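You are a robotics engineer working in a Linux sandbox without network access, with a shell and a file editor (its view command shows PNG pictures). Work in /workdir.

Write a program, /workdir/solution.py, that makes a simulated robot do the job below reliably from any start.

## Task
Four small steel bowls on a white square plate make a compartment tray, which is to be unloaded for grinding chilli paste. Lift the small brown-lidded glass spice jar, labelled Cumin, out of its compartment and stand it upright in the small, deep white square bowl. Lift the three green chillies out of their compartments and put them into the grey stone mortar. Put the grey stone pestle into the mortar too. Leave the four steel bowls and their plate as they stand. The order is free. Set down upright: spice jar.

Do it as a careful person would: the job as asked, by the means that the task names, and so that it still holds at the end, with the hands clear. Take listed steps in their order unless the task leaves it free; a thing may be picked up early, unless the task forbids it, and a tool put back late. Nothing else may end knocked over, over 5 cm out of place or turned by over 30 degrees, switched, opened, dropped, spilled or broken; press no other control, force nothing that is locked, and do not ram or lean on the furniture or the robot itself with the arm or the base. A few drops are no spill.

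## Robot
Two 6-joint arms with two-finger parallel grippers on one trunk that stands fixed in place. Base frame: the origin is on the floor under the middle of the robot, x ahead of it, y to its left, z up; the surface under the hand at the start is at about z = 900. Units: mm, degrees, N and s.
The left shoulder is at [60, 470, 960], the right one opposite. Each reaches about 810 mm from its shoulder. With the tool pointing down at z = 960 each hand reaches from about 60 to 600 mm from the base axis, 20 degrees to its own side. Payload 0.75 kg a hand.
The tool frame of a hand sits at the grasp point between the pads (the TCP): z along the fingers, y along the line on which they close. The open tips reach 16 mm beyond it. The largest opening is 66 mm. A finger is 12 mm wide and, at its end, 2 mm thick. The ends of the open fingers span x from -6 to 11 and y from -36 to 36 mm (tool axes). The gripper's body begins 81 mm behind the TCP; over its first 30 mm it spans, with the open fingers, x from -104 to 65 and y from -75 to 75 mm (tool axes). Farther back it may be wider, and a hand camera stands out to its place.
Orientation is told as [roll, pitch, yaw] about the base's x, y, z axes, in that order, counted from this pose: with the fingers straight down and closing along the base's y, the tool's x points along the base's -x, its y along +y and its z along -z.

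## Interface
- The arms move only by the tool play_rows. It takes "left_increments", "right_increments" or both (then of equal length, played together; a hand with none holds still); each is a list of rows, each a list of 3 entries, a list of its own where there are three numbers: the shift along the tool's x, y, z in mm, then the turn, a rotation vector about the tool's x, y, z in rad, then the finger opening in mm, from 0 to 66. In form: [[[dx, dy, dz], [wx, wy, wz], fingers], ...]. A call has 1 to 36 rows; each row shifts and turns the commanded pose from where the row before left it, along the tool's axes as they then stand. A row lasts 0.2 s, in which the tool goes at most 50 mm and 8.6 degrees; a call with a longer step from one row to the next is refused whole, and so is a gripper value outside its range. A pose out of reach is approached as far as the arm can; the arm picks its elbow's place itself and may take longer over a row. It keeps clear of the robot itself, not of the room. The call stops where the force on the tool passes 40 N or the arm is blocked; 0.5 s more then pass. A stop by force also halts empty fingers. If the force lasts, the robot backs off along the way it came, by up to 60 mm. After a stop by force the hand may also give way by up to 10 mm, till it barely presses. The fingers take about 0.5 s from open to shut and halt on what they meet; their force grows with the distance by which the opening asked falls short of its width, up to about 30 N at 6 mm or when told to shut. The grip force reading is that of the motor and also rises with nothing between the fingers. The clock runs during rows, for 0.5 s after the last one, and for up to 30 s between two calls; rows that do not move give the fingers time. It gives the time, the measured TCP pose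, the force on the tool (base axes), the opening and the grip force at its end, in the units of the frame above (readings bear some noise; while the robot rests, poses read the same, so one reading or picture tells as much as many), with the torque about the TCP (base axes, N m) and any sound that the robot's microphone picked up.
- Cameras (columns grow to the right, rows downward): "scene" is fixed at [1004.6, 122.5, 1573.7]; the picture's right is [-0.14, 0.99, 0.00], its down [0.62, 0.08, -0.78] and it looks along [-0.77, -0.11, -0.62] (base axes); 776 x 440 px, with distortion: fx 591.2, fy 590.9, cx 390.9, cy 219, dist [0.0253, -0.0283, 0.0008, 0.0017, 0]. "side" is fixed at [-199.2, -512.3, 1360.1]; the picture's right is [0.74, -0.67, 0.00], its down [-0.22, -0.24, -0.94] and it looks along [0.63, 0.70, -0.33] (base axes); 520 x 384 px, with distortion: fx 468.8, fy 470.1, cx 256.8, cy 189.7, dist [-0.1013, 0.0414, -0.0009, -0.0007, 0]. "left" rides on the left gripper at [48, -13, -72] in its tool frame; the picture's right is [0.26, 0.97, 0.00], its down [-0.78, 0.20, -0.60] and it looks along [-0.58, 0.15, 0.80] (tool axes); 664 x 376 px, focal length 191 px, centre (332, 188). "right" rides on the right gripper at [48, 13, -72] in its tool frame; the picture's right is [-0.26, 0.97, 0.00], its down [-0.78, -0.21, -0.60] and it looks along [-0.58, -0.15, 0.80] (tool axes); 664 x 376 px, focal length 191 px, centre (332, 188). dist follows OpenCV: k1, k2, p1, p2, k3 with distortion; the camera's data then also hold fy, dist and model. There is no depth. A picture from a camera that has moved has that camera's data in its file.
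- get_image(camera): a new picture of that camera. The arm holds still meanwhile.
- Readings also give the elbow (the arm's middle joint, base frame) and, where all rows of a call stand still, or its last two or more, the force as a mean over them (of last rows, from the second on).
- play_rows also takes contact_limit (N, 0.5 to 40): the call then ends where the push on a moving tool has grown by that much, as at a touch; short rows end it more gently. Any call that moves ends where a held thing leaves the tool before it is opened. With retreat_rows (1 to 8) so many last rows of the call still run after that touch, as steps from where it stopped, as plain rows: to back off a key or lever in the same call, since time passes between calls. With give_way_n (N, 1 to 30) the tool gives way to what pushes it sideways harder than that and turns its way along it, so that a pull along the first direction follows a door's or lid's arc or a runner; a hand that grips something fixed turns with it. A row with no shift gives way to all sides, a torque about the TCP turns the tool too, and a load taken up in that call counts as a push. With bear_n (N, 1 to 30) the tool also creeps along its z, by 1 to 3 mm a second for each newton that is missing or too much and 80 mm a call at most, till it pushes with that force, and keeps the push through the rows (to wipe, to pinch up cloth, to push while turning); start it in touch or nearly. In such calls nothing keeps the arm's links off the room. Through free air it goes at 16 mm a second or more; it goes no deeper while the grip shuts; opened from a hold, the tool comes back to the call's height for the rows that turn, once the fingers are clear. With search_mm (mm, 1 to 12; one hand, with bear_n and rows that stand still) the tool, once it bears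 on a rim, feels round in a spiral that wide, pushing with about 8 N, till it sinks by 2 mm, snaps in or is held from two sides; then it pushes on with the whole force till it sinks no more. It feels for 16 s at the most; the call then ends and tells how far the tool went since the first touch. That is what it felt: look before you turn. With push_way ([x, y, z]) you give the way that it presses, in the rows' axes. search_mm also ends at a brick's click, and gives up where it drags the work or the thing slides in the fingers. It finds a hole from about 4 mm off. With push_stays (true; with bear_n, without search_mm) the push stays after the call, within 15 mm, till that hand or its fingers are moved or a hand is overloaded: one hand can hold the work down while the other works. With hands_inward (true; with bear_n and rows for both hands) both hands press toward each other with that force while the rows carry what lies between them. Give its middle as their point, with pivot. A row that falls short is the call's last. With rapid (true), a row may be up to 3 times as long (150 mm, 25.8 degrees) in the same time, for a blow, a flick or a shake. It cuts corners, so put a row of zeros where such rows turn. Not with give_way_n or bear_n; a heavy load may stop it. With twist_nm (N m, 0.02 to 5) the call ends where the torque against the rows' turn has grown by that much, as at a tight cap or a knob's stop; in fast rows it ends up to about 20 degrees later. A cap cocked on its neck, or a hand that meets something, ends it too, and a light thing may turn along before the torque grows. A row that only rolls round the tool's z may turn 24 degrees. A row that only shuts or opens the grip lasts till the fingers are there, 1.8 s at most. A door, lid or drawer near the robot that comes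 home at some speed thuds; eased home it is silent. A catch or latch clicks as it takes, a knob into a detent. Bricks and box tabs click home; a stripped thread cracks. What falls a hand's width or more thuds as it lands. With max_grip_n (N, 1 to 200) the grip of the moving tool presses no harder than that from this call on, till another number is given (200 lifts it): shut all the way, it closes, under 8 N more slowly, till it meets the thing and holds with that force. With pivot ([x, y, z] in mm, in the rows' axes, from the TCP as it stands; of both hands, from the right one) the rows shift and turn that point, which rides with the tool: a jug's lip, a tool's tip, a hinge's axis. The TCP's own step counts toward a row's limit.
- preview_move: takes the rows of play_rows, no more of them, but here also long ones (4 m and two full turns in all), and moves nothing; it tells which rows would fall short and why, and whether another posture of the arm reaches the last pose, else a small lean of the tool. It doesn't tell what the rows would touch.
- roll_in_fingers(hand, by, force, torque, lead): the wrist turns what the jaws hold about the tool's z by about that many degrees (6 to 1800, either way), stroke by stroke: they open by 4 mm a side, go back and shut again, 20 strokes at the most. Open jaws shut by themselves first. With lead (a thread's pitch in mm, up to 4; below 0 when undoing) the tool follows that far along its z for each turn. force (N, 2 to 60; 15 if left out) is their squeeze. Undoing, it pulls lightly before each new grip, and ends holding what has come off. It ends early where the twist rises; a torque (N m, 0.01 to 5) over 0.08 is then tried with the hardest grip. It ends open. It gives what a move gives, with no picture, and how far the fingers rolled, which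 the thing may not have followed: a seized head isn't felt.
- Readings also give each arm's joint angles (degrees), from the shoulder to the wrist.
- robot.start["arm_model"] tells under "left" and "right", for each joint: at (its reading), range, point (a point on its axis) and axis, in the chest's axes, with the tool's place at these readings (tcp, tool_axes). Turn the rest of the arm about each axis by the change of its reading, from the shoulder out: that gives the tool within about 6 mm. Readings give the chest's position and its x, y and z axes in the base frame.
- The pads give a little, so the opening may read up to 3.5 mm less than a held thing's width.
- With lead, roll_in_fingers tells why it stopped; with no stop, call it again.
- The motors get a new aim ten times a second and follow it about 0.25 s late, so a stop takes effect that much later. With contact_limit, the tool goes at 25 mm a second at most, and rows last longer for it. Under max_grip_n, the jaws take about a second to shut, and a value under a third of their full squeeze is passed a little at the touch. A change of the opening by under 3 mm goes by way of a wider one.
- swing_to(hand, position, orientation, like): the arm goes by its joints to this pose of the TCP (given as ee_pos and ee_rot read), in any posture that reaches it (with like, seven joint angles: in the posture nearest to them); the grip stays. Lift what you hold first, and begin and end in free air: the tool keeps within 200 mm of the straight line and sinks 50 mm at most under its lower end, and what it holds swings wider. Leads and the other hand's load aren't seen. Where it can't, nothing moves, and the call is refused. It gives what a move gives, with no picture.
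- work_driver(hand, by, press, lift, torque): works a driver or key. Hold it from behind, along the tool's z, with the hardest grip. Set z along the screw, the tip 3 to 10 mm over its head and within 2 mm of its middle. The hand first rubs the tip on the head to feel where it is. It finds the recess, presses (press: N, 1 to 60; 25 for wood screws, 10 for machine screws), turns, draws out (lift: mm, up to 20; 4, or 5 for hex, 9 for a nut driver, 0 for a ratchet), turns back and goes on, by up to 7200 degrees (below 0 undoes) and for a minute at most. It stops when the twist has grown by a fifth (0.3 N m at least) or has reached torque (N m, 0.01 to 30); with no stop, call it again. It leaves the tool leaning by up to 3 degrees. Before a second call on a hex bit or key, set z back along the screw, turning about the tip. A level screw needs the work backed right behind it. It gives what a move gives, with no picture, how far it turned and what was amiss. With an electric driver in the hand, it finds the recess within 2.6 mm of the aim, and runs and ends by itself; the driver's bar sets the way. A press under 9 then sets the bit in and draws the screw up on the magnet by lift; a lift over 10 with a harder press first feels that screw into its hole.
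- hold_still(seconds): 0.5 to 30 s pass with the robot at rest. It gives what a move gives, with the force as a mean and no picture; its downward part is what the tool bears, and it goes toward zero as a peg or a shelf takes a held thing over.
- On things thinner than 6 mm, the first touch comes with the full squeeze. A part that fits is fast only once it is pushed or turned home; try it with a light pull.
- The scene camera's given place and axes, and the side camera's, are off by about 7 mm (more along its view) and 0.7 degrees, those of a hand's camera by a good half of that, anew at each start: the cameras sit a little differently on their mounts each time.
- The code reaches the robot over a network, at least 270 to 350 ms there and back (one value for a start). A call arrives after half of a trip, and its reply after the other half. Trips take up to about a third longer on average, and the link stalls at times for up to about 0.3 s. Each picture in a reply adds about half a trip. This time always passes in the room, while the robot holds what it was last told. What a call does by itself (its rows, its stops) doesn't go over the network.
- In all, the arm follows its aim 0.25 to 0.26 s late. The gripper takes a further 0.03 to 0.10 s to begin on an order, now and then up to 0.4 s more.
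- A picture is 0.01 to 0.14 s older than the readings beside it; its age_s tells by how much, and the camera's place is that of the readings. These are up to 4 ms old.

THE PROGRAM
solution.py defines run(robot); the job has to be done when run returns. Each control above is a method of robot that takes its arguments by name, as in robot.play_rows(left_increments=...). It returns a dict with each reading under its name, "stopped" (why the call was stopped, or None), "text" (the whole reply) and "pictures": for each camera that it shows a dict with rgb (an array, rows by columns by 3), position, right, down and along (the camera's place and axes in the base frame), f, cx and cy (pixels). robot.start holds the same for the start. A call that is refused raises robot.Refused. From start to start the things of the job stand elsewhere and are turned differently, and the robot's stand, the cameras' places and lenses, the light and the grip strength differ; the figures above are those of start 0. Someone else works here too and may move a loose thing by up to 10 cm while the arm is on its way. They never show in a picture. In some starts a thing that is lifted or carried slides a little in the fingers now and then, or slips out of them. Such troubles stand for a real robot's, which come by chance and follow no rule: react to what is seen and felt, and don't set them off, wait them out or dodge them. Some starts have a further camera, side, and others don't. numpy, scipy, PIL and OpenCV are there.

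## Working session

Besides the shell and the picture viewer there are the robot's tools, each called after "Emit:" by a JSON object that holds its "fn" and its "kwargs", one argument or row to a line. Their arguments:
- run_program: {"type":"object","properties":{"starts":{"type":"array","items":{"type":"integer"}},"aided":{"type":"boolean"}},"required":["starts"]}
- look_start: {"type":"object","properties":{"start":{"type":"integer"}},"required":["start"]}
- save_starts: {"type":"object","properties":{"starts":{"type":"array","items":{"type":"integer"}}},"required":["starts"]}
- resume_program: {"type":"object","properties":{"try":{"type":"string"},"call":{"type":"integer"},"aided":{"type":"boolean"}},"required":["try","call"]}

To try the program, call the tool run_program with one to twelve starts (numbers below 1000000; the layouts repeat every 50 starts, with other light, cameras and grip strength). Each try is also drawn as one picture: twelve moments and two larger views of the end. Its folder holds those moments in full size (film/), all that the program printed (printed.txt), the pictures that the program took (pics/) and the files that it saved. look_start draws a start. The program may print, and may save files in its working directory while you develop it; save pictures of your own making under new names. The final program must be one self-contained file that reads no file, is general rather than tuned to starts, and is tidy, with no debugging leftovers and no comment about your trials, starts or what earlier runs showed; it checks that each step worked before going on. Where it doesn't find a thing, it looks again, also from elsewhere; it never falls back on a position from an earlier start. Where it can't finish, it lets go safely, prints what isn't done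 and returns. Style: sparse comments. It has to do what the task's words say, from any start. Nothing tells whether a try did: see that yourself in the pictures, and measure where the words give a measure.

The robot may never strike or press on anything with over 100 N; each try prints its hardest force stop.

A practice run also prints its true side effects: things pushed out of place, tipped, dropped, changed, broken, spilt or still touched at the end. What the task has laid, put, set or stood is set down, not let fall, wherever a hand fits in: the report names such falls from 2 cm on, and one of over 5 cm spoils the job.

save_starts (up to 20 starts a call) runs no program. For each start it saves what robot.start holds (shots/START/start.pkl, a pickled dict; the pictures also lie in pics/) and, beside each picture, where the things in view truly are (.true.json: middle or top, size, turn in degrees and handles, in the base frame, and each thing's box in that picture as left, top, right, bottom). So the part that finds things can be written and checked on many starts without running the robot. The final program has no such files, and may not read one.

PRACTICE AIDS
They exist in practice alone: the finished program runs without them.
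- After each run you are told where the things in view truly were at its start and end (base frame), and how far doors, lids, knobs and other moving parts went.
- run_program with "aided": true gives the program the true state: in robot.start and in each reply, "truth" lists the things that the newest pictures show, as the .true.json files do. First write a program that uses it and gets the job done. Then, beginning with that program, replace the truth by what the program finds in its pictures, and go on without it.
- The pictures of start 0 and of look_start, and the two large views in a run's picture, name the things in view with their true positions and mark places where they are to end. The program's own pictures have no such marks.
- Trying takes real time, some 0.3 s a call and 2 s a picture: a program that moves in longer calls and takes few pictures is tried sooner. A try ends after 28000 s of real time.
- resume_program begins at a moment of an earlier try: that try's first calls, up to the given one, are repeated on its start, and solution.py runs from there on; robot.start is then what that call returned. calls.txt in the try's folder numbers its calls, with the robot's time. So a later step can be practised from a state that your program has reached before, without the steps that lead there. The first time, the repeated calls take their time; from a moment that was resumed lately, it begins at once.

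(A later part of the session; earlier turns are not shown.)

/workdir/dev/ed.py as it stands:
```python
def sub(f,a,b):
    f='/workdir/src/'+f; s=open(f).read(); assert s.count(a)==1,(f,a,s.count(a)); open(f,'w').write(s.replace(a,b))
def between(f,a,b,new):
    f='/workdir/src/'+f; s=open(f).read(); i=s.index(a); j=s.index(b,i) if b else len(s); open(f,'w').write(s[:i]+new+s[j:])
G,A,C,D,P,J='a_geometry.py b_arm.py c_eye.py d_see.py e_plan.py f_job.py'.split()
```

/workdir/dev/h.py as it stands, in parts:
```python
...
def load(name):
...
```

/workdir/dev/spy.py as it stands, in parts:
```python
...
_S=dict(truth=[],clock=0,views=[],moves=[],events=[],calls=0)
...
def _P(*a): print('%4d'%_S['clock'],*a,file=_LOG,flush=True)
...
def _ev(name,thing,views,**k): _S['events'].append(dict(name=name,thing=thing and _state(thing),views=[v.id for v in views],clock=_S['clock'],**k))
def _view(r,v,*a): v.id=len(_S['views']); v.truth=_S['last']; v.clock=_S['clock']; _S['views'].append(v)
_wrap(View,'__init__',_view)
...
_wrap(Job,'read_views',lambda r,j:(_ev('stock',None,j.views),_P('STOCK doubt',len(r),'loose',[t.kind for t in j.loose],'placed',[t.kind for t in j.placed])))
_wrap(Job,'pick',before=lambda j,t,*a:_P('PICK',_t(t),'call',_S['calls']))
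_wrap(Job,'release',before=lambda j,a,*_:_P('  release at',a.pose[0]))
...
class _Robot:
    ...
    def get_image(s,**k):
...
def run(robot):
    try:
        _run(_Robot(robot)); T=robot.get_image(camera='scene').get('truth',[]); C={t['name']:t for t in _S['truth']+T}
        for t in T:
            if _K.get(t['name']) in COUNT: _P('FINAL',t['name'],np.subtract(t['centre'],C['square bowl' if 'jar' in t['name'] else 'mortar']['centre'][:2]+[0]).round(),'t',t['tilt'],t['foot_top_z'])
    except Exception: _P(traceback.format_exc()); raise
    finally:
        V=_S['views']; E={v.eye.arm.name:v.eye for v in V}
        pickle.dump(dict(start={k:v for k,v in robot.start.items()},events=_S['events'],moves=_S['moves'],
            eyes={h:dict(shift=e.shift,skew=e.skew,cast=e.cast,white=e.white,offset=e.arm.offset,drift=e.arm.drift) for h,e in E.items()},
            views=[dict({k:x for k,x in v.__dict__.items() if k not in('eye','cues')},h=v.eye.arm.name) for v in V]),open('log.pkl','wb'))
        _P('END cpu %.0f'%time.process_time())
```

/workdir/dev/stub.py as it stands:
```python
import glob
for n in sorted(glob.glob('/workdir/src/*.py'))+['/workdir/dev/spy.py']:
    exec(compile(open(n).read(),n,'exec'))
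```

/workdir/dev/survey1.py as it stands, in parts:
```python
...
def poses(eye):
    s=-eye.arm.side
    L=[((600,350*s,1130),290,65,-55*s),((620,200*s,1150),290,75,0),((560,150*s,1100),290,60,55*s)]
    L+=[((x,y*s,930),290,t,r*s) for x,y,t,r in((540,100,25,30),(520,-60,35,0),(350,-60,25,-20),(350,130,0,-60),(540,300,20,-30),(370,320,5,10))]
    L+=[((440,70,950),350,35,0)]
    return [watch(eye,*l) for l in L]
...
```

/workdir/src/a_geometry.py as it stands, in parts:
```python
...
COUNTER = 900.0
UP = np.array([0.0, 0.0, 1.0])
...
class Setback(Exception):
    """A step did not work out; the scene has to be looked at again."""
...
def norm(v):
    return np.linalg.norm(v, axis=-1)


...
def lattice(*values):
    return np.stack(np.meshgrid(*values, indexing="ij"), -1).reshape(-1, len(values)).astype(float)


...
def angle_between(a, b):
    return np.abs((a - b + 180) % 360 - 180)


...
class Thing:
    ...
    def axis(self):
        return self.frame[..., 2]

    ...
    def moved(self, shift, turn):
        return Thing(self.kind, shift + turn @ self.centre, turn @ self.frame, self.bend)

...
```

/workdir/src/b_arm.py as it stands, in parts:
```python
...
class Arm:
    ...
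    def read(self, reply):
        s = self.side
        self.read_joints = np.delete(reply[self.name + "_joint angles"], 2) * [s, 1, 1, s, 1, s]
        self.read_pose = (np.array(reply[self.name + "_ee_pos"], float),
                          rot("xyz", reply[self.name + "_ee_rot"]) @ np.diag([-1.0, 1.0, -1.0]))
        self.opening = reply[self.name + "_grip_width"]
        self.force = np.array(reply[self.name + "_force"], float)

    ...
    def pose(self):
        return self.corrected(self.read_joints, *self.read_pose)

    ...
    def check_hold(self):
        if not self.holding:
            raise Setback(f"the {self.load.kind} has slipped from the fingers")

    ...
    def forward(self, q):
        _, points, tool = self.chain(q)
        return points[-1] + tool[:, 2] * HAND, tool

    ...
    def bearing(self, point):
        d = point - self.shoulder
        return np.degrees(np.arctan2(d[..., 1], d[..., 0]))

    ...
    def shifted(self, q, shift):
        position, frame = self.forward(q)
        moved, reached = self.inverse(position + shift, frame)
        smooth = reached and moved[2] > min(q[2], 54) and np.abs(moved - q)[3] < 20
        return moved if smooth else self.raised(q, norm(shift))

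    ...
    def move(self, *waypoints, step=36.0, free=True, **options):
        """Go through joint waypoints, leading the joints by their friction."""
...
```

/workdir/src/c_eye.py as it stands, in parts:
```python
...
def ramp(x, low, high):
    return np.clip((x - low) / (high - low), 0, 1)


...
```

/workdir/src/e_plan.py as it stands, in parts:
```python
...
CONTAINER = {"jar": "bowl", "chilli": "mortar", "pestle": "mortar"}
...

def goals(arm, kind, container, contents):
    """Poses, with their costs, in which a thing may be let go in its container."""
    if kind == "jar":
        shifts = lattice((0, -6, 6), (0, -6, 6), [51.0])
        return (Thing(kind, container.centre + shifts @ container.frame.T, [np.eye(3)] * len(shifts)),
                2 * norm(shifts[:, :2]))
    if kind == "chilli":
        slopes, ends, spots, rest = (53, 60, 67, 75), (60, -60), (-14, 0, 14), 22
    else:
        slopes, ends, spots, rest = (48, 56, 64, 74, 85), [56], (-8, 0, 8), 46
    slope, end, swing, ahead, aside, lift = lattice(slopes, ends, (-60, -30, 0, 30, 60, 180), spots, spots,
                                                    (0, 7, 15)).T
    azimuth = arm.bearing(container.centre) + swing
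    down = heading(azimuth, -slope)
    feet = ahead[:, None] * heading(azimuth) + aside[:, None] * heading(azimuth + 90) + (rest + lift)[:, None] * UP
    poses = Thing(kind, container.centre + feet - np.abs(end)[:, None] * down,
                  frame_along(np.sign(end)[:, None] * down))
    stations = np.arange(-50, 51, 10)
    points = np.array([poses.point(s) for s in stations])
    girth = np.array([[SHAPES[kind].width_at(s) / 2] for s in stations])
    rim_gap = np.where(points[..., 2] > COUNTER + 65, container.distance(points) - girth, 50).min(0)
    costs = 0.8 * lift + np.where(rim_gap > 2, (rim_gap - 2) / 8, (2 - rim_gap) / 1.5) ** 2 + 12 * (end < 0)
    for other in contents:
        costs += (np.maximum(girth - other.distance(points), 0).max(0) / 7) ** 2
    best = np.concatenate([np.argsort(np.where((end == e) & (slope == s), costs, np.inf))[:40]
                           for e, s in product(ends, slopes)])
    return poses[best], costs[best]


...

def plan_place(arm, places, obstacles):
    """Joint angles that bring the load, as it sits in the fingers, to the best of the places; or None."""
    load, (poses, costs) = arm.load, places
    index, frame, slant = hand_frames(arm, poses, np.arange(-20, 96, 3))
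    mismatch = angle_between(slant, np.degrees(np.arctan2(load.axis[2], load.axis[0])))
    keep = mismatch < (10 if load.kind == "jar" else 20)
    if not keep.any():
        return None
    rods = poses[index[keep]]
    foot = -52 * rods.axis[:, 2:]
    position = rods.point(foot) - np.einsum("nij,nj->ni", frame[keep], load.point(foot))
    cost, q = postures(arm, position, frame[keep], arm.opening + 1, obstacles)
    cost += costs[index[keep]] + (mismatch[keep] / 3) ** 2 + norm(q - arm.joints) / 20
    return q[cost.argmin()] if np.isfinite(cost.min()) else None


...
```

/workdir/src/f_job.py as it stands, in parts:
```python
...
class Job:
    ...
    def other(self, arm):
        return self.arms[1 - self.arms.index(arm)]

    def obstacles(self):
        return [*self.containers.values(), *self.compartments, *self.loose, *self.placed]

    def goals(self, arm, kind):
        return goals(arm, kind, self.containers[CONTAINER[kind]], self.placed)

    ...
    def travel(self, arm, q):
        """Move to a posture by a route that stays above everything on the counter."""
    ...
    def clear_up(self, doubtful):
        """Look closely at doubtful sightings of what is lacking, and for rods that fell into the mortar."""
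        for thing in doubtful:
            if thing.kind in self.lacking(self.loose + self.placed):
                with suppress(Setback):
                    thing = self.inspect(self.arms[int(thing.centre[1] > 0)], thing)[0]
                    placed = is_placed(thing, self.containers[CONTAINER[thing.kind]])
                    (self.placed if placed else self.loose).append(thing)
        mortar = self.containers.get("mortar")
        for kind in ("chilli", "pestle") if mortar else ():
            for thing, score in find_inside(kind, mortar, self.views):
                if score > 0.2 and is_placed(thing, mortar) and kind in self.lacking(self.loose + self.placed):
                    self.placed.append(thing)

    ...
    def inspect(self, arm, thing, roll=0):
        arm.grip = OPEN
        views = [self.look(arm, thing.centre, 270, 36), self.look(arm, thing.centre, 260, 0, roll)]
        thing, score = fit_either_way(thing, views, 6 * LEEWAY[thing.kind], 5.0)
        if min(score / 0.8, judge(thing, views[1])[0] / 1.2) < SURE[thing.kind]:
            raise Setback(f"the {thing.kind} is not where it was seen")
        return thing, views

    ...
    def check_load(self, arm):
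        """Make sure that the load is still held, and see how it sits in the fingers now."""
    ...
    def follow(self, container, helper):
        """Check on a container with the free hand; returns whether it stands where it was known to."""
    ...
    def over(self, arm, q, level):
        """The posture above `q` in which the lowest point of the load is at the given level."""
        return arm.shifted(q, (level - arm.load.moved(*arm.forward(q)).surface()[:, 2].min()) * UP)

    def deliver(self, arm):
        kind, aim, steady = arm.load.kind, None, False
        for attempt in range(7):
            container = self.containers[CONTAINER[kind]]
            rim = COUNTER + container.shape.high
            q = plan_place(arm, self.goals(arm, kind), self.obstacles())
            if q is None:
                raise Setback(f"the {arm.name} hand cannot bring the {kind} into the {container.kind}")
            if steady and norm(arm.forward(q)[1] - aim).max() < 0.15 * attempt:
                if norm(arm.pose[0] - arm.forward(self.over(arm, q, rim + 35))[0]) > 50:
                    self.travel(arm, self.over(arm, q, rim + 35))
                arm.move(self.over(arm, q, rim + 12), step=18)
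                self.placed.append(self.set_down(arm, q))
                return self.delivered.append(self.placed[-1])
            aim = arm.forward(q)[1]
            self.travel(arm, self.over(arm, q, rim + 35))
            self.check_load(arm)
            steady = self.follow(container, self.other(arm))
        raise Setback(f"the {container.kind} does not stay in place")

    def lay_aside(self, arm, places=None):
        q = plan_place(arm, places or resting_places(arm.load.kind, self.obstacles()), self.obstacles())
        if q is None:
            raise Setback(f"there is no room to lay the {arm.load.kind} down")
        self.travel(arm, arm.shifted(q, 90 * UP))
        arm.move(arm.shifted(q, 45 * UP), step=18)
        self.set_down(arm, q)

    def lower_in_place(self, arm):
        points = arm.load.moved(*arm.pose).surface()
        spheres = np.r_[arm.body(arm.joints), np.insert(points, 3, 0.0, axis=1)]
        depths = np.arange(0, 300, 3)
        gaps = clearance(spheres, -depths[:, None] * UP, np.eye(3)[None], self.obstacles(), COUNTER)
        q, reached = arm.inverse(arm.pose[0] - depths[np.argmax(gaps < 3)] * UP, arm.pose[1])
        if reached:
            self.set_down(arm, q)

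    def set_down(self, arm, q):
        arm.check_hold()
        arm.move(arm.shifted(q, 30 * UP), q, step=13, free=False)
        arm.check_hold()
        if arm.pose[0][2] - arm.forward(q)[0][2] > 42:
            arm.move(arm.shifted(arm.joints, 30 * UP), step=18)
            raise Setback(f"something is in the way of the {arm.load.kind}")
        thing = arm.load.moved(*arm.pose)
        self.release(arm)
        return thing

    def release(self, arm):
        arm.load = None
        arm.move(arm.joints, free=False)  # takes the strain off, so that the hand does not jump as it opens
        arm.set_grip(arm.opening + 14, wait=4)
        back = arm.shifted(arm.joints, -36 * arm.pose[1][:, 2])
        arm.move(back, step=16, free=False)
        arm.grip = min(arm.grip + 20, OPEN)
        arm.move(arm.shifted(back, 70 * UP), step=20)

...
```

```bash
cd /workdir && ls runs/015_start60 runs/015_start60/film runs/015_start50 | head -60; dev/S 015; grep -n "PICK\|place\|set_down\|check_load" runs/015_start60/log.txt | cut -c1-200
```

```text
runs/015_start50:
calls.txt
film
film.png
log.txt
pics
printed.txt
solution.py

runs/015_start60:
calls.txt
film
film.png
log.pkl
log.txt
pics
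printed.txt
solution.py

runs/015_start60/film:
00_0s.png
01_25s.png
02_55s.png
03_77s.png
04_120s.png
05_159s.png
06_200s.png
07_255s.png
08_325s.png
09_417s.png
10_548s.png
11_630s.png
== 015_start50 4 picks, down: 3.5F7 1.3F7 37.3F19 

== 015_start51 3 picks, down: 6.9F16 5.1F3 
 295 REPLY stopped in row 17 (right hand): the held thing left the tool; the commanded pose is now the measure
 295 SETBACK the right arm stopped: stopped in row 17 (right hand): the held thing left the tool; the commande

== 015_start52 6 picks, down: 3.1F11 1.2F4 2.4F6 1.F7 3.7F9 
 392 SETBACK the pestle has moved
s[1 4 953]903 c[-6 -33 969]914 c[1 10 961]914 c[-5 33 971]915 p[34 -21 995]915 
== 015_start53 5 picks, down: 0.9F6 0.3F8 1.9F7 4.1F8 -0.F4 
s[-7 -8 953]903 c[-36 -18 984]922 c[-9 25 968]913 c[16 34 977]920 p[-20 11 980]916 
== 015_start54 6 picks, down: 7.9F10 5.7F6 13.9F20 0.2F7 4.1F2 
 423 MOVED pestle [ 15. -59. 0.] yaw 143.0 151.0 v60
 423 SETBACK the pestle has moved
s[-3 3 953]903 c[-27 -11 966]913 c[32 14 978]917 c[23 30 976]921 p[19 -27 992]916 
== 015_start56 5 picks, down: 5.F8 2.3F18 3.1F8 3.6F9 15.5F13 
s[-4 6 953]903 c[30 -12 970]918 c[13 10 962]916 c[11 31 973]917 p[17 -22 991]924 
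== 015_start57 5 picks, down: 2.F8 2.1F6 0.8F6 -0.9F5 15.4F9 
s[1 -4 953]903 c[-25 36 977]919 c[-4 -16 962]915 c[19 32 974]918 p[34 -15 1000]939 
== 015_start58 5 picks, down: 8.4F10 3.F8 4.8F7 5.5F5 2.F5 

== 015_start59 4 picks, down: 6.1F5 -0.5F11 5.7F6 20.F11 

== 015_start60 5 picks, down: 3.8F6 -0.4F5 35.3F19 13.4F11 5.5F5 
s[0 4 953]903 c[-17 -7 960]913 c[11 -33 977]918 c[-34 -18 975]916 p[-16 25 984]918 
12:  80 STOCK doubt 3 loose ['jar', 'chilli', 'chilli', 'chilli', 'pestle'] placed []
13:  80 PICK jar(453,-70,959) az0 el90 err[0,3,2] y-90 t0 z907-1007 call 38
23: 119     check_load v22 0.55 jar(455,-74,1026) az126 el86 err[3,-5,6] y-90 t5 z968-1073 0.75/0.8
24: 119     place [-50.   4. 116.  -0.  14.   0.] [370.4  96.9 963.8] jar(372,94,951) az-44 el88
25: 130     check_load v23 0.50 jar(373,94,1044) az-50 el87 err[4,-3,1] y-86 t0 z993-1093 0.65/0.8
27: 135     place [-50.   4. 116.  -0.  14.   1.] [370.8  96.8 964.3] jar(373,93,951) az-46 el87
29: 142       move set_down miss [ 0.9 -1.5  3.8] g 41.5 F6
35: 150 PICK chilli(546,-169,953) az-83 el-8 err[-1,-2,4] y-90 t2 z939-959 call 62
45: 179     check_load v29 0.69 chilli(548,-173,1015) az-85 el-9 err[5,-4,-3] y-91 t12 z1003-1034 0.96/0.5
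46: 179     place [ 51.  40.  72.  -1. -14.   1.] [ 509.7   90.  1010.9] chilli(516,95,988) az47 el-80
47: 184     check_load v30 0.63 chilli(518,95,1087) az48 el-78 err[6,5,-5] y61 t93 z1030-1154 0.77/0.5
49: 184     place [ 51.  39.  73.  -2. -15.   2.] [ 509.2   85.8 1010.7] chilli(517,92,988) az50 el-78
51: 192       move set_down miss [ 0.3 -0.6 -0.4] g 9.5 F5
57: 202 PICK chilli(544,-79,952) az-87 el2 err[-7,-7,6] y-83 t4 z931-962 call 84
69: 234     check_load v36 0.67 chilli(544,-84,1029) az-81 el-3 err[0,-2,-4] y-81 t13 z1011-1055 0.87/0.5
70: 234     place [49. 43. 62.  2.  2. -2.] [ 538.1   84.1 1006. ] chilli(538,83,989) az-126 el81
71: 241     check_load v37 0.58 chilli(532,77,1083) az-132 el69 err[4,4,0] y-121 t100 z1020-1146 0.80/0.5
73: 241     place [49. 42. 61.  0.  7.  0.] [ 535.8   82.1 1009.3] chilli(536,82,989) az-133 el79
75: 247       move set_down miss [ 2.8 -0.7 35.3] g 13.6 F19
81: 257 PICK chilli(453,-166,955) az-88 el-1 err[0,1,6] y-90 t2 z939-960 call 107
91: 288     check_load v43 0.71 chilli(453,-178,1014) az-86 el-14 err[2,-7,-3] y-89 t7 z1000-1033 0.97/0.5
92: 288     place [49. 38. 72. -4. -6.  4.] [ 526.1   66.  1010.2] chilli(534,74,980) az43 el-76
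93: 296     check_load v44 0.69 chilli(534,74,1080) az46 el-74 err[4,3,-10] y47 t94 z1028-1152 0.90/0.5
95: 296     place [49. 37. 73. -4. -6.  5.] [ 525.2   64.  1011.7] chilli(534,72,980) az45 el-74
97: 305       move set_down miss [ 0.7  1.1 13.4] g 9.4 F11
108: 368 STOCK doubt 3 loose ['pestle'] placed ['jar', 'chilli', 'chilli', 'chilli']
109: 368 PICK pestle(438,279,921) az-159 el1 err[-3,2,2] y-159 t0 z900-939 call 154
120: 442     check_load v62 0.50 pestle(431,273,969) az-156 el-23 err[-6,-3,-8] y-159 t36 z917-1036 0.69/0.6
121: 442     place [-36.  10. 113.   1. -20.  -1.] [ 508.2  141.7 1026.5] pestle(518,135,996) az-41 el-64
122: 450     check_load v63 0.17 pestle(518,133,1093) az-38 el-63 err[3,-8,-6] y-37 t127 z1026-1171 0.15/0.7
124: 450     place [-36.  10. 113.   1. -20.  -1.] [ 508.2  141.7 1026.5] pestle(518,135,996) az-41 el-64
126: 458       move set_down miss [0.7 0.4 5.5] g 24.1 F5
137: 616 STOCK doubt 3 loose [] placed ['jar', 'chilli', 'chilli', 'chilli', 'pestle']
```

View /workdir/start0/pics/000_scene.png

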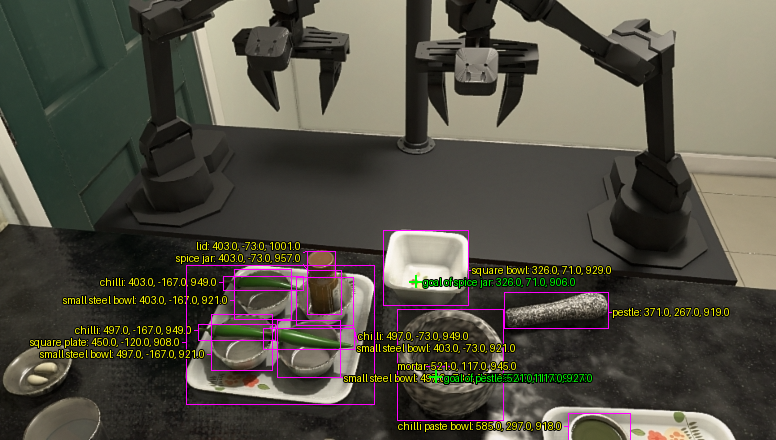

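```bash
cd /workdir && sed -n 98,110p runs/015_start60/calls.txt | cut -c1-200; sed -n 57,80p runs/015_start60/log.txt | cut -c1-200; grep -n "PICK\|place\|set_down\|check_load" runs/015_start50/log.txt | cut -c1-200;  sed -n 100,112p runs/015_start50/calls.txt | cut -c1-100; cat dev/res1.py
```

```text
98 235.1 s get_image
99 241.2 s play_rows
100 241.6 s get_image
101 242.1 s get_image
102 244.6 s play_rows
103 247.9 s play_rows
104 249.6 s play_rows
105 251.4 s play_rows
106 254.9 s play_rows
107 257.6 s play_rows
108 266.8 s play_rows
109 267.2 s get_image
110 271.8 s play_rows
 202 PICK chilli(544,-79,952) az-87 el2 err[-7,-7,6] y-83 t4 z931-962 call 84
 202     plan right 57 20 [ 28.  42.  51.  29.  72. 110.]  2.4s
 214     inspect v33 0.84 chilli(548,-74,949) az-80 el-2 err[-3,-2,3] y-83 t4 z931-962 0.98/1.0 0.98/1.0
 214     plan right 49 20 [ 30.  43.  49.  22.  70. 105.]  3.1s
 221     pick v34 0.89 chilli(549,-71,945) az-82 el0 err[-2,1,-1] y-83 t4 z931-962 0.93/1.0 0.94/1.0 0.98/1.0
 224       move pick miss [-0.8  0.8  3.1] g 34.1 F15
 224     pick v35 0.91 chilli(550,-75,945) az-82 el0 err[-1,-3,-1] y-83 t4 z931-962 0.93/1.0 0.91/1.0 1.00/0.9
 227       move pick miss [3.2 0.3 3.2] g 34.1 F5
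 228       move settle miss [ 1.1  0.6 -3.4] g 34.2 F12
 230       move settle miss [-1.2 -0.  -9.5] g 34.1 F20
 232     grip 0.0 -> 13.6 [549.3 -99.7 942.1]
 234       move pick miss [-2.2  0.1  4.4] g 13.6 F10
 234     check_load v36 0.67 chilli(544,-84,1029) az-81 el-3 err[0,-2,-4] y-81 t13 z1011-1055 0.87/0.5
 234     place [49. 43. 62.  2.  2. -2.] [ 538.1   84.1 1006. ] chilli(538,83,989) az-126 el81
 241     check_load v37 0.58 chilli(532,77,1083) az-132 el69 err[4,4,0] y-121 t100 z1020-1146 0.80/0.5
 241   find mortar v38/1 0.34 mortar(537,106,900) err[-1,1,0]
 241     place [49. 42. 61.  0.  7.  0.] [ 535.8   82.1 1009.3] chilli(536,82,989) az-133 el79
 244       move deliver miss [-1.9  1.6 -0.1] g 13.6 F26
 247       move set_down miss [ 2.8 -0.7 35.3] g 13.6 F19
 247   release at [ 538.6   81.4 1044.6]
 249       move release miss [ 1.8 -1.   3.4] g 13.6 F13
 251     grip 27.6 -> 27.8 [ 540.5   80.5 1048. ]
 254       move release miss [ 1.   0.3 -1.4] g 27.6 F25
 257       move release miss [ 1.1 -0.5 -1.7] g 47.7 F10
12:  81 STOCK doubt 3 loose ['jar', 'chilli', 'chilli', 'chilli', 'pestle'] placed []
13:  81 PICK jar(398,-80,959) az0 el90 err[-5,-7,2] y-90 t0 z907-1007 call 38
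23: 120     check_load v22 0.60 jar(397,-81,1017) az-51 el88 err[-5,-9,-1] y-90 t1 z968-1069 0.80/0.7
24: 120     place [-58.   4. 118.  -1.   9.   1.] [324.4  61.5 964.8] jar(322,64,951) az-45 el88
25: 126     check_load v23 0.54 jar(323,65,1045) az-51 el87 err[-2,-9,3] y-89 t2 z991-1093 0.74/0.7
27: 126     place [-58.   4. 117.  -0.   9.   0.] [324.5  59.9 965.3] jar(323,63,951) az-54 el87
29: 132       move set_down miss [1.8 0.2 3.5] g 39.9 F7
35: 141 PICK chilli(494,-176,949) az-88 el-1 err[-3,-9,0] y-90 t2 z939-959 call 60
45: 169     check_load v29 0.70 chilli(493,-179,1017) az-92 el-4 err[-2,-10,-2] y-91 t18 z1002-1036 0.97/0.5
46: 169     place [ 50.  41.  70.  -3. -13.   3.] [ 516.2   76.6 1008.9] chilli(520,81,988) az70 el-83
47: 175     check_load v30 0.63 chilli(517,74,1085) az54 el-68 err[2,-3,-4] y57 t106 z1028-1151 0.85/0.5
49: 175     place [52. 40. 70. -5. -9.  4.] [ 493.2   92.1 1012.2] chilli(498,98,989) az56 el-79
51: 185       move set_down miss [-0.6  1.   1.3] g 9.4 F7
57: 194 PICK chilli(493,-87,945) az-91 el6 err[0,-21,0] y-103 t22 z921-969 call 82
67: 225     check_load v36 0.66 chilli(485,-69,1010) az-100 el-6 err[-5,-2,-6] y-105 t22 z988-1045 0.78/0.5
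68: 225     place [49. 41. 66. -8. -3. 17.] [ 525.8   72.  1011.2] chilli(532,82,988) az-89 el77
69: 232     check_load v37 0.72 chilli(531,85,1086) az-90 el74 err[4,-1,-2] y-45 t89 z1025-1150 0.93/0.7
71: 232     place [ 50.  38.  74.  -1. -11.   2.] [ 505.    69.1 1010.3] chilli(514,80,988) az-119 el75
72: 236     check_load v39 0.70 chilli(514,81,1081) az-120 el75 err[4,-1,-1] y-80 t93 z1019-1144 0.93/0.7
74: 236     place [ 50.  38.  74.  -1. -11.   2.] [ 504.8   69.1 1010.5] chilli(514,81,988) az-119 el75
76: 243       move set_down miss [ 1.9 -1.2 37.3] g 16.0 F19
82: 253 PICK chilli(398,-180,953) az-87 el-7 err[-5,-13,4] y-90 t1 z939-960 call 106
100 237.4 s get_image
101 240.6 s play_rows
102 243.7 s play_rows
103 245.3 s play_rows
104 247.6 s play_rows
105 250.9 s play_rows
106 253.6 s play_rows
107 263.1 s play_rows
108 263.4 s get_image
109 268.6 s play_rows
110 269.0 s get_image
import glob,pickle,os
for n in sorted(glob.glob('/workdir/src/*.py')): exec(compile(open(n).read(),n,'exec'))
np.set_printoptions(suppress=True,linewidth=200,precision=1)
def run(robot):
    k=int(open('/workdir/dev/var.txt').read()); open('/workdir/dev/var.txt','w').write(str(k+1))
    L=pickle.load(open('/workdir/runs/010_start5/log.pkl','rb'))
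    class R:
        start={**L['start'],**{a:b for a,b in robot.start.items() if a!='pictures'}}
        def __getattr__(s,n): return getattr(robot,n)
    j=Job(R()); 
    for a in j.arms:
        e=dict(L['eyes'][a.name]); a.offset=e.pop('offset'); a.displace(e.pop('drift')); j.eyes[a].__dict__.update(e)
    a=j.arms[0]
    j.containers={'mortar':Thing('mortar',[520,33,900]),'bowl':Thing('bowl',[310,95,900])}
    j.compartments=[Thing('compartment',[x,y,900]) for x in(404,498) for y in(-122,-216)]
    def tell(s):
        T=robot.get_image(camera='right')['truth']
        print(s,a.pose[0],a.opening,*[(t['name'][:2],*map(int,t['centre']),t['yaw'],t['tilt']) for t in sorted(T,key=lambda t:-t['centre'][1]) if t['name']=='chilli' and t['centre'][0]>450])
    y=[-216,-122,-216,-216][k%4]
    thing=Thing('chilli',[498,y,949],frame_along(heading(-90)))
    g=j.choose_grasp(thing); views=[j.look(a,thing.centre,260,0,g.q[5])]
    station,q=g.station,g.q; print(k,station,q)
    position, frame = a.forward(q); reach = position - thing.point(station)
    a.grip = gape('chilli', station)
    j.travel(a, a.shifted(q, -80 * frame[:, 2]))
    for back in (26, 0):
        views += [j.view(a)] * 2
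        thing = refine(thing, views, 4 * LEEWAY['chilli'])[0]
        q = a.inverse(thing.point(station) + reach, frame)[0]
        a.move(a.shifted(q, -back * frame[:, 2]), step=16)
    q=a.shifted(q,np.array([[-3,0,3],[4,0,0]][k%2],float)); a.move(q); tell('at')
    a.set_grip(0,max_grip_n=11); tell('grip')
    for d in [[(0,0,8),(0,0,20),(0,0,50)],[(5,0,6),(10,0,20),(10,0,50)],[(0,-12,2),(0,-35,4),(0,-35,50)],[(-8,-5,2),(-14,-20,4),(-14,-30,50)]][k%4]:
        a.move(a.shifted(q,np.array(d,float)),step=8,free=False); tell(d)
```

```bash
cd /workdir && cat > dev/peek.py <<'E'
import numpy as np, cv2
def run(robot):
    ims=[]
    P={h:np.array(robot.start[h+'_ee_pos']) for h in('left','right')}
    h=min(P,key=lambda h:P[h][2]); c=P[h]
    print(h,c,robot.start[h+'_ee_rot'],robot.start[h+'_joint angles'],robot.start[h+'_force'],robot.start[h+'_moment'])
    for cam in('scene','left','right','side'):
        try: r=robot.get_image(camera=cam)
        except Exception as e: continue
        p=r['pictures'][cam]
        if cam=='scene':
            for t in r.get('truth',[]):
                if t['name'] in('chilli','mortar','pestle','spice jar'): print(t['name'],t['centre'],t['yaw'],t['tilt'],t['foot_top_z'])
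        q=np.array([p['right'],p['down'],p['along']])@(c-p['position']); u=q[:2]/q[2]*p['f']+[p['cx'],p['cy']]
        s=200/(130*p['f']/q[2]) if cam!=h else 1.2
        ims.append(cv2.warpAffine(p['rgb'][:,:,::-1].copy(),np.array([[s,0,200-s*u[0]],[0,s,200-s*u[1]]]),(400,400),flags=cv2.INTER_CUBIC))
    cv2.imwrite('/workdir/dev/g1.png',np.hstack(ims))
E
cp dev/peek.py solution.py
```

```text
(no output)
```

Emit:
{"fn": "resume_program", "kwargs": {
  "try": "015_start60",
  "call": 103,
  "aided": true
}}

```text
start 60: the program ran to its end; ended at 250 s after 4 calls; force stops 0; side effects: chilli is still touched; chilli is still touched; picture: runs/017_start60/film.png
truly, at the start (base frame, mm): spice jar middle [453.0, -73.0, 957.0], turned -90.0 degrees; square bowl middle [370.0, 92.0, 929.0], turned 21.0 degrees; chilli middle [453.0, -167.0, 949.0], turned -90.0 degrees; mortar middle [538.0, 105.0, 945.0], turned 90.0 degrees; chilli middle [547.0, -73.0, 949.0], turned -90.0 degrees; chilli middle [547.0, -167.0, 949.0], turned -90.0 degrees; pestle middle [441.0, 277.0, 919.0], turned -159.0 degrees; lid middle [453.0, -73.0, 1001.0], turned -90.0 degrees; small steel bowl middle [453.0, -167.0, 921.0], turned -90.0 degrees; small steel bowl middle [453.0, -73.0, 921.0], turned -90.0 degrees; square plate middle [500.0, -120.0, 908.0], turned -90.0 degrees; small steel bowl middle [547.0, -167.0, 921.0], turned -90.0 degrees; small steel bowl middle [547.0, -73.0, 921.0], turned -90.0 degrees
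truly, at the end (base frame, mm): spice jar middle [370.0, 96.0, 953.0], turned -86.0 degrees; square bowl middle [370.0, 92.0, 929.0], turned 21.0 degrees; chilli middle [453.0, -167.0, 949.0], turned -90.0 degrees; mortar middle [538.0, 105.0, 945.0], turned 90.0 degrees; chilli middle [538.0, 78.0, 1024.0], turned -93.0 degrees; chilli middle [512.0, 77.0, 979.0], turned 80.0 degrees; pestle middle [441.0, 277.0, 919.0], turned -159.0 degrees; lid middle [370.0, 96.0, 997.0], turned -86.0 degrees; small steel bowl middle [543.0, -79.0, 921.0], turned -88.0 degrees; small steel bowl middle [453.0, -73.0, 921.0], turned -90.0 degrees; square plate middle [500.0, -120.0, 908.0], turned -90.0 degrees; chilli paste bowl middle [635.0, 297.0, 918.0], turned -90.0 degrees; small steel bowl middle [547.0, -167.0, 921.0], turned -89.0 degrees; small steel bowl middle [453.0, -167.0, 921.0], turned -90.0 degrees; square plate middle [696.0, 356.0, 908.0], turned -85.0 degrees; strainer middle [847.0, 106.0, 976.0], turned -139.0 degrees
truly, parts that move: socket switch turns from -8 (shut) to 8 (open) degrees: 8 at the start, 8 to 8 on the way, 8 at the end; top right counter unit drawer slides from 0 (shut) to 475 (open) mm: 0 at the start, 0 to 0 on the way, 0 at the end
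right [ 539.6   74.5 1052.4] [13.1, -75.1, 35.2] [48.6, 39.5, 0.0, 60.4, 1.6, 4.8, 1.8] [7.5, 7.2, 19.3] [-0.53, 0.67, 0.07]
spice jar [370.0, 96.0, 953.0] -86.0 0 [903.0, 1003.0]
chilli [453.0, -167.0, 949.0] -90.0 2 [939.0, 960.0]
mortar [538.0, 105.0, 945.0] 90.0 0 [900.0, 990.0]
chilli [537.0, 78.0, 1025.0] -93.0 93 [962.0, 1087.0]
chilli [512.0, 77.0, 979.0] 78.0 104 [917.0, 1041.0]
pestle [441.0, 277.0, 919.0] -159.0 0 [900.0, 939.0]
```

View /workdir/dev/g1.png

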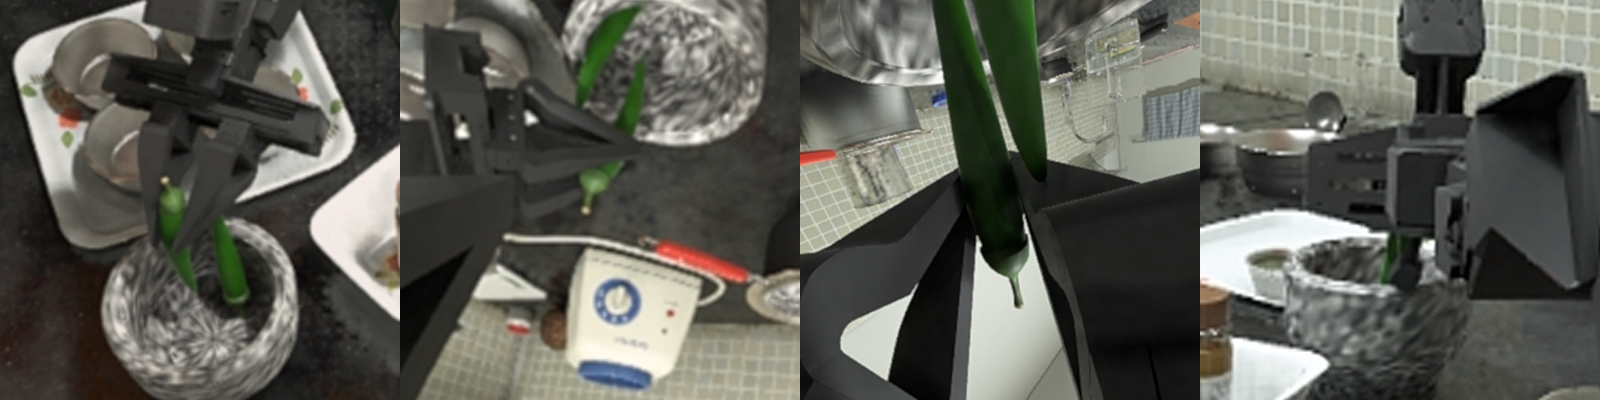

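```bash
cd /workdir && cp -r src src_015 && cat dev/p1.py && cd dev && python - <<'E'
from ed import *
sub(P,'''def goals(arm, kind, container, contents):
    """Poses, with their costs, in which a thing may be let go in its container."""''','''def goals(arm, kind, container, contents, lanes):
    """Poses, with their costs, in which a thing may be let go in its container.

    `lanes` are the bearings along which hands reach in later; no rod should lean that way.
    """''')
sub(P,'''    slope, end, swing, ahead, aside, lift = lattice(slopes, ends, (-60, -30, 0, 30, 60, 180), spots, spots,
                                                    (0, 7, 15)).T''','''    slope, end, swing, ahead, aside, lift = lattice(slopes, ends, range(0, 360, 30), spots, spots, (0, 7, 15)).T''')
sub(P,'''    best = np.concatenate([np.argsort(np.where((end == e) & (slope == s), costs, np.inf))[:40]
                           for e, s in product(ends, slopes)])
    return poses[best], costs[best]''','''    for lane in lanes:
        costs += 25 * ramp(angle_between(azimuth, lane), 85, 35)
    best = costs.reshape(-1, 27).argsort(1).argsort(1).ravel() < 9
    return poses[best], costs[best]''')
sub(P,'def plan_place(arm, places, obstacles):','def plan_place(arm, places, obstacles, blocked=()):')
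sub(P,'''    return q[cost.argmin()] if''','''    for spot in blocked:
        cost += 60 * ramp(norm((position - spot)[:, :2]), 35, 0)
    return q[cost.argmin()] if''')
sub(J,'''        return goals(arm, kind, self.containers[CONTAINER[kind]], self.placed)''','''        container = self.containers[CONTAINER[kind]]
        later = {self.arm_beside(thing) for thing in self.loose if CONTAINER[thing.kind] == container.kind}
        return goals(arm, kind, container, self.placed, [other.bearing(container.centre) for other in later])''')
sub(J,'''    def obstacles(self):''','''    def arm_beside(self, thing):
        return self.arms[int(thing.centre[1] > 0)]

    def obstacles(self):''')
sub(J,'self.inspect(self.arms[int(thing.centre[1] > 0)], thing)','self.inspect(self.arm_beside(thing), thing)')
between(J,'    def deliver(self, arm):','    def lay_aside','''    def deliver(self, arm):
        kind, aim, steady, blocked = arm.load.kind, None, False, []
        for attempt in range(12):
            container = self.containers[CONTAINER[kind]]
            rim = COUNTER + container.shape.high
            q = plan_place(arm, self.goals(arm, kind), self.obstacles(), blocked)
            if q is None:
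                raise Setback(f"the {arm.name} hand cannot bring the {kind} into the {container.kind}")
            (position, frame), above = arm.forward(q), self.over(arm, q, rim + 35)
            if steady and norm(frame - aim).max() < 0.15 * attempt:
                if norm(arm.pose[0] - arm.forward(above)[0]) > 50:
                    self.travel(arm, above)
                arm.move(self.over(arm, q, rim + 12), step=18)
                if self.lower(arm, q) < 15 + 8 * len(blocked):
                    self.placed.append(arm.load.moved(*arm.pose))
                    self.delivered.append(self.placed[-1])
                    return self.release(arm)
                blocked.append(position)
                arm.move(above, step=18)
            else:
                self.travel(arm, above)
            aim = frame
            self.check_load(arm)
            steady = self.follow(container, self.other(arm))
        raise Setback(f"the {kind} cannot be set down in the {container.kind}")

''')
sub(J,'''        arm.move(arm.shifted(q, 45 * UP), step=18)
        self.set_down(arm, q)''','''        arm.move(arm.shifted(q, 45 * UP), step=18)
        if self.lower(arm, q) > 35:
            raise Setback(f"something is in the way of the {arm.load.kind}")
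        self.release(arm)''')
between(J,'''        if reached:
            self.set_down''','    def release','''        if reached:
            self.lower(arm, q)
        self.release(arm)

    def lower(self, arm, q):
        """Bring the load down; returns how far above its aim it has come to rest."""
        arm.check_hold()
        arm.move(arm.shifted(q, 30 * UP), q, step=13, free=False)
        arm.check_hold()
        return arm.pose[0][2] - arm.forward(q)[0][2]

''')
s=open('spy.py').read()
s=s.replace("def _view(r,v,*a): v.id","def _view(r,v,*a): [o.__dict__.pop('cues',0) for o in _S['views'][:-8]]; v.id")
s=s.replace("_P('END cpu %.0f'%time.process_time())","_P('END cpu %.0f'%time.process_time(),'rss',__import__('resource').getrusage(0).ru_maxrss//1000)")
s=s.replace("'call',_S['calls']))","'call',_S['calls'],'rss',__import__('resource').getrusage(0).ru_maxrss//1000))")
open('spy.py','w').write(s)
s=open('S').read().replace('grep set_down','grep "move lower"'); open('S','w').write(s)
E
```

```text
from h import *
np.set_printoptions(precision=0)
def layout(s):
    d=pickle.load(open(f'/workdir/shots/{s}/start.pkl','rb'))
    T=json.load(open(glob.glob(f'/workdir/shots/{s}/pics/*scene*true.json')[0])); T=T if isinstance(T,list) else T['things']
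    J=Job(types.SimpleNamespace(start=d)); W=things(T)
    J.containers={t.kind:t for t in W if t.kind not in COUNT}; J.loose=[t for t in W if t.kind in COUNT]
    J.compartments=[Thing('compartment',[*t.centre[:2],900]) for t in J.loose if t.kind!='pestle']
    return J
if __name__=='__main__':
  for s in map(int,sys.argv[1:]):
    J=layout(s); out='%d'%s
    for t in [t for t in J.next_things() if t.kind!="pestle"]+[t for t in J.loose if t.kind=="pestle"]:
        J.loose.remove(t); obs=J.obstacles()
        c,st,q,a=min([(*plan_pick(a,t,J.goals(a,t.kind),obs),a) for a in J.arms],key=lambda p:p[0])
        if q is None: out+=' |%s NONE'%t.kind[0]; continue
        p,f=a.forward(q); a.load=t.moved(-f.T@p,f.T); a.opening=t.shape.width_at(st)-1; r=plan_place(a,J.goals(a,t.kind),obs)
        if r is None: out+=' |%s NOPLACE'%t.kind[0]; continue
        u=a.load.moved(*a.forward(r)); J.placed.append(u)
        out+=' |%s%s %d s%d e%d tw%d>e%d t%d sl%d z%d'%(t.kind[0],a.name[0].upper(),c,st,q[2],q[3],r[2],180-r[[1,2,4]].sum(),np.degrees(np.arcsin(abs(u.axis[2]))),u.centre[2]) if t.kind!='jar' else ' j%s %d'%(a.name[0].upper(),c)
    print(out)
```

```bash
cd /workdir/dev && export OMP_NUM_THREADS=1 OPENBLAS_NUM_THREADS=1 && python - <<'E'
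s=open('p1.py').read()
i=s.index("        out+=' |%s%s %d s%d"); 
s=s[:i]+"""        w=u.axis*np.sign(u.axis[2]); m=J.containers['mortar'].centre
        out+=' |%s%s %d s%d t%d r%d %ssl%d az%d r%d z%d'%(t.kind[0],a.name[0].upper(),c,st,np.degrees(np.arccos(-a.forward(r)[1][2,2])),np.degrees(np.arcsin(a.forward(r)[1][2,1])),'T' if u.axis[2]>0 else '',np.degrees(np.arcsin(w[2])),np.degrees(np.arctan2(w[1],w[0])),norm((u.centre-m)[:2]),u.centre[2]-900) if t.kind!='jar' else ' %d'%norm((m-J.arms[0].shoulder)[:2])
    print(out,'%.0fs'%(time.process_time()-t0))
"""
s=s.replace("out='%d'%s","out='%d'%s; t0=time.process_time()")
open('p1.py','w').write(s)
E
(python p1.py 0 1 2 3 4 5 > a.txt & python p1.py 6 7 8 9 10 11 > b.txt; wait; cat a.txt b.txt)
```

```text
0 746 |cR 46 s-20 t82 r12 sl73 az1 r33 z86 |cL 48 s-10 t24 r5 sl73 az-9 r14 z79 |cR 28 s-20 t82 r0 sl82 az-129 r27 z88 |pL 3 s-18 t73 r-15 sl73 az48 r24 z99 26s
1 690 |cR 15 s-10 t57 r0 sl74 az49 r15 z79 |cR 33 s-10 t55 r0 sl58 az49 r17 z73 |cR 28 s-20 t64 r0 sl79 az49 r14 z80 |pL 7 s-18 t61 r0 sl60 az-42 r35 z102 19s
2 683 |cR 14 s-10 t49 r0 sl65 az50 r12 z75 |cR 29 s-10 t58 r0 sl61 az50 r17 z80 |cR 28 s-20 t60 r0 sl76 az50 r13 z80 |pL 10 s-18 t54 r0 sl55 az-43 r40 z99 19s
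3 684 |cR 14 s-10 t48 r0 sl65 az47 r12 z75 |cR 30 s-10 t57 r0 sl61 az47 r17 z80 |cR 28 s-20 t61 r0 sl76 az47 r13 z80 |pL 12 s-18 t61 r0 sl62 az-43 r34 z102 22s
4 678 |cR 13 s-10 t52 r0 sl58 az47 r17 z73 |cR 29 s-10 t55 r0 sl58 az47 r17 z73 |cR 24 s-10 t51 r0 sl74 az47 r21 z79 |pL 8 s-32 t58 r0 sl55 az-43 r40 z99 19s
5 681 |cR 13 s-10 t48 r0 sl65 az48 r12 z75 |cR 28 s-10 t58 r0 sl61 az48 r17 z80 |cR 28 s-20 t61 r0 sl76 az48 r13 z80 |pL 12 s-18 t61 r0 sl62 az-43 r34 z102 22s
6 700 |cR 17 s-10 t52 r0 sl63 az51 r13 z75 |cR 39 s-10 t61 r0 sl59 az51 r18 z79 |cR 28 s-20 t61 r0 sl76 az51 r13 z80 |pL 9 s-18 t61 r13 sl56 az-72 r40 z107 21s
7 701 |cR 17 s-10 t52 r0 sl63 az52 r13 z75 |cR 39 s-10 t61 r0 sl59 az52 r18 z79 |cR 29 s-20 t55 r0 sl77 az52 r13 z80 |pL 10 s-32 t54 r0 sl54 az-41 r40 z98 24s
8 707 |cR 29 s-10 t54 r0 sl68 az47 r10 z76 |cR 57 s-20 t67 r0 sl64 az47 r12 z75 |cR 29 s-20 t85 r0 sl79 az-132 r25 z87 |pL 11 s-32 t64 r0 sl63 az-41 r34 z96 21s
9 734 |cR 38 s-20 t70 r0 sl65 az46 r18 z75 |cR 55 s-20 t82 r12 sl73 az-6 r32 z86 |cR 29 s-20 t84 r0 sl79 az-133 r25 z87 |pL 6 s-18 t79 r-13 sl75 az34 r24 z100 16s
10 747 |cR 56 s-20 t82 r12 sl70 az8 r33 z85 |cL 70 s-10 t36 r8 sl71 az-1 r13 z78 |cR 35 s-20 t82 r0 sl84 az-132 r25 z88 |pL 4 s-18 t79 r-15 sl74 az57 r25 z99 22s
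11 680 |cR 15 s-10 t49 r0 sl64 az43 r12 z75 |cR 31 s-10 t57 r0 sl61 az43 r17 z80 |cR 28 s-20 t58 r0 sl78 az43 r14 z80 |pL 14 s-32 t67 r-11 sl63 az-14 r34 z95 20s
```

```bash
cd /workdir && sed -i 's/ravel() < 9$/ravel() < 6/' src/e_plan.py && grep -n "ravel() < 6" src/e_plan.py && cp dev/stub.py solution.py && (nohup bash -c 'for i in $(seq 300); do free -m | sed -n 2p; sleep 10; done' > dev/mem.txt 2>&1 &)
```

```text
97:    best = costs.reshape(-1, 27).argsort(1).argsort(1).ravel() < 6
```

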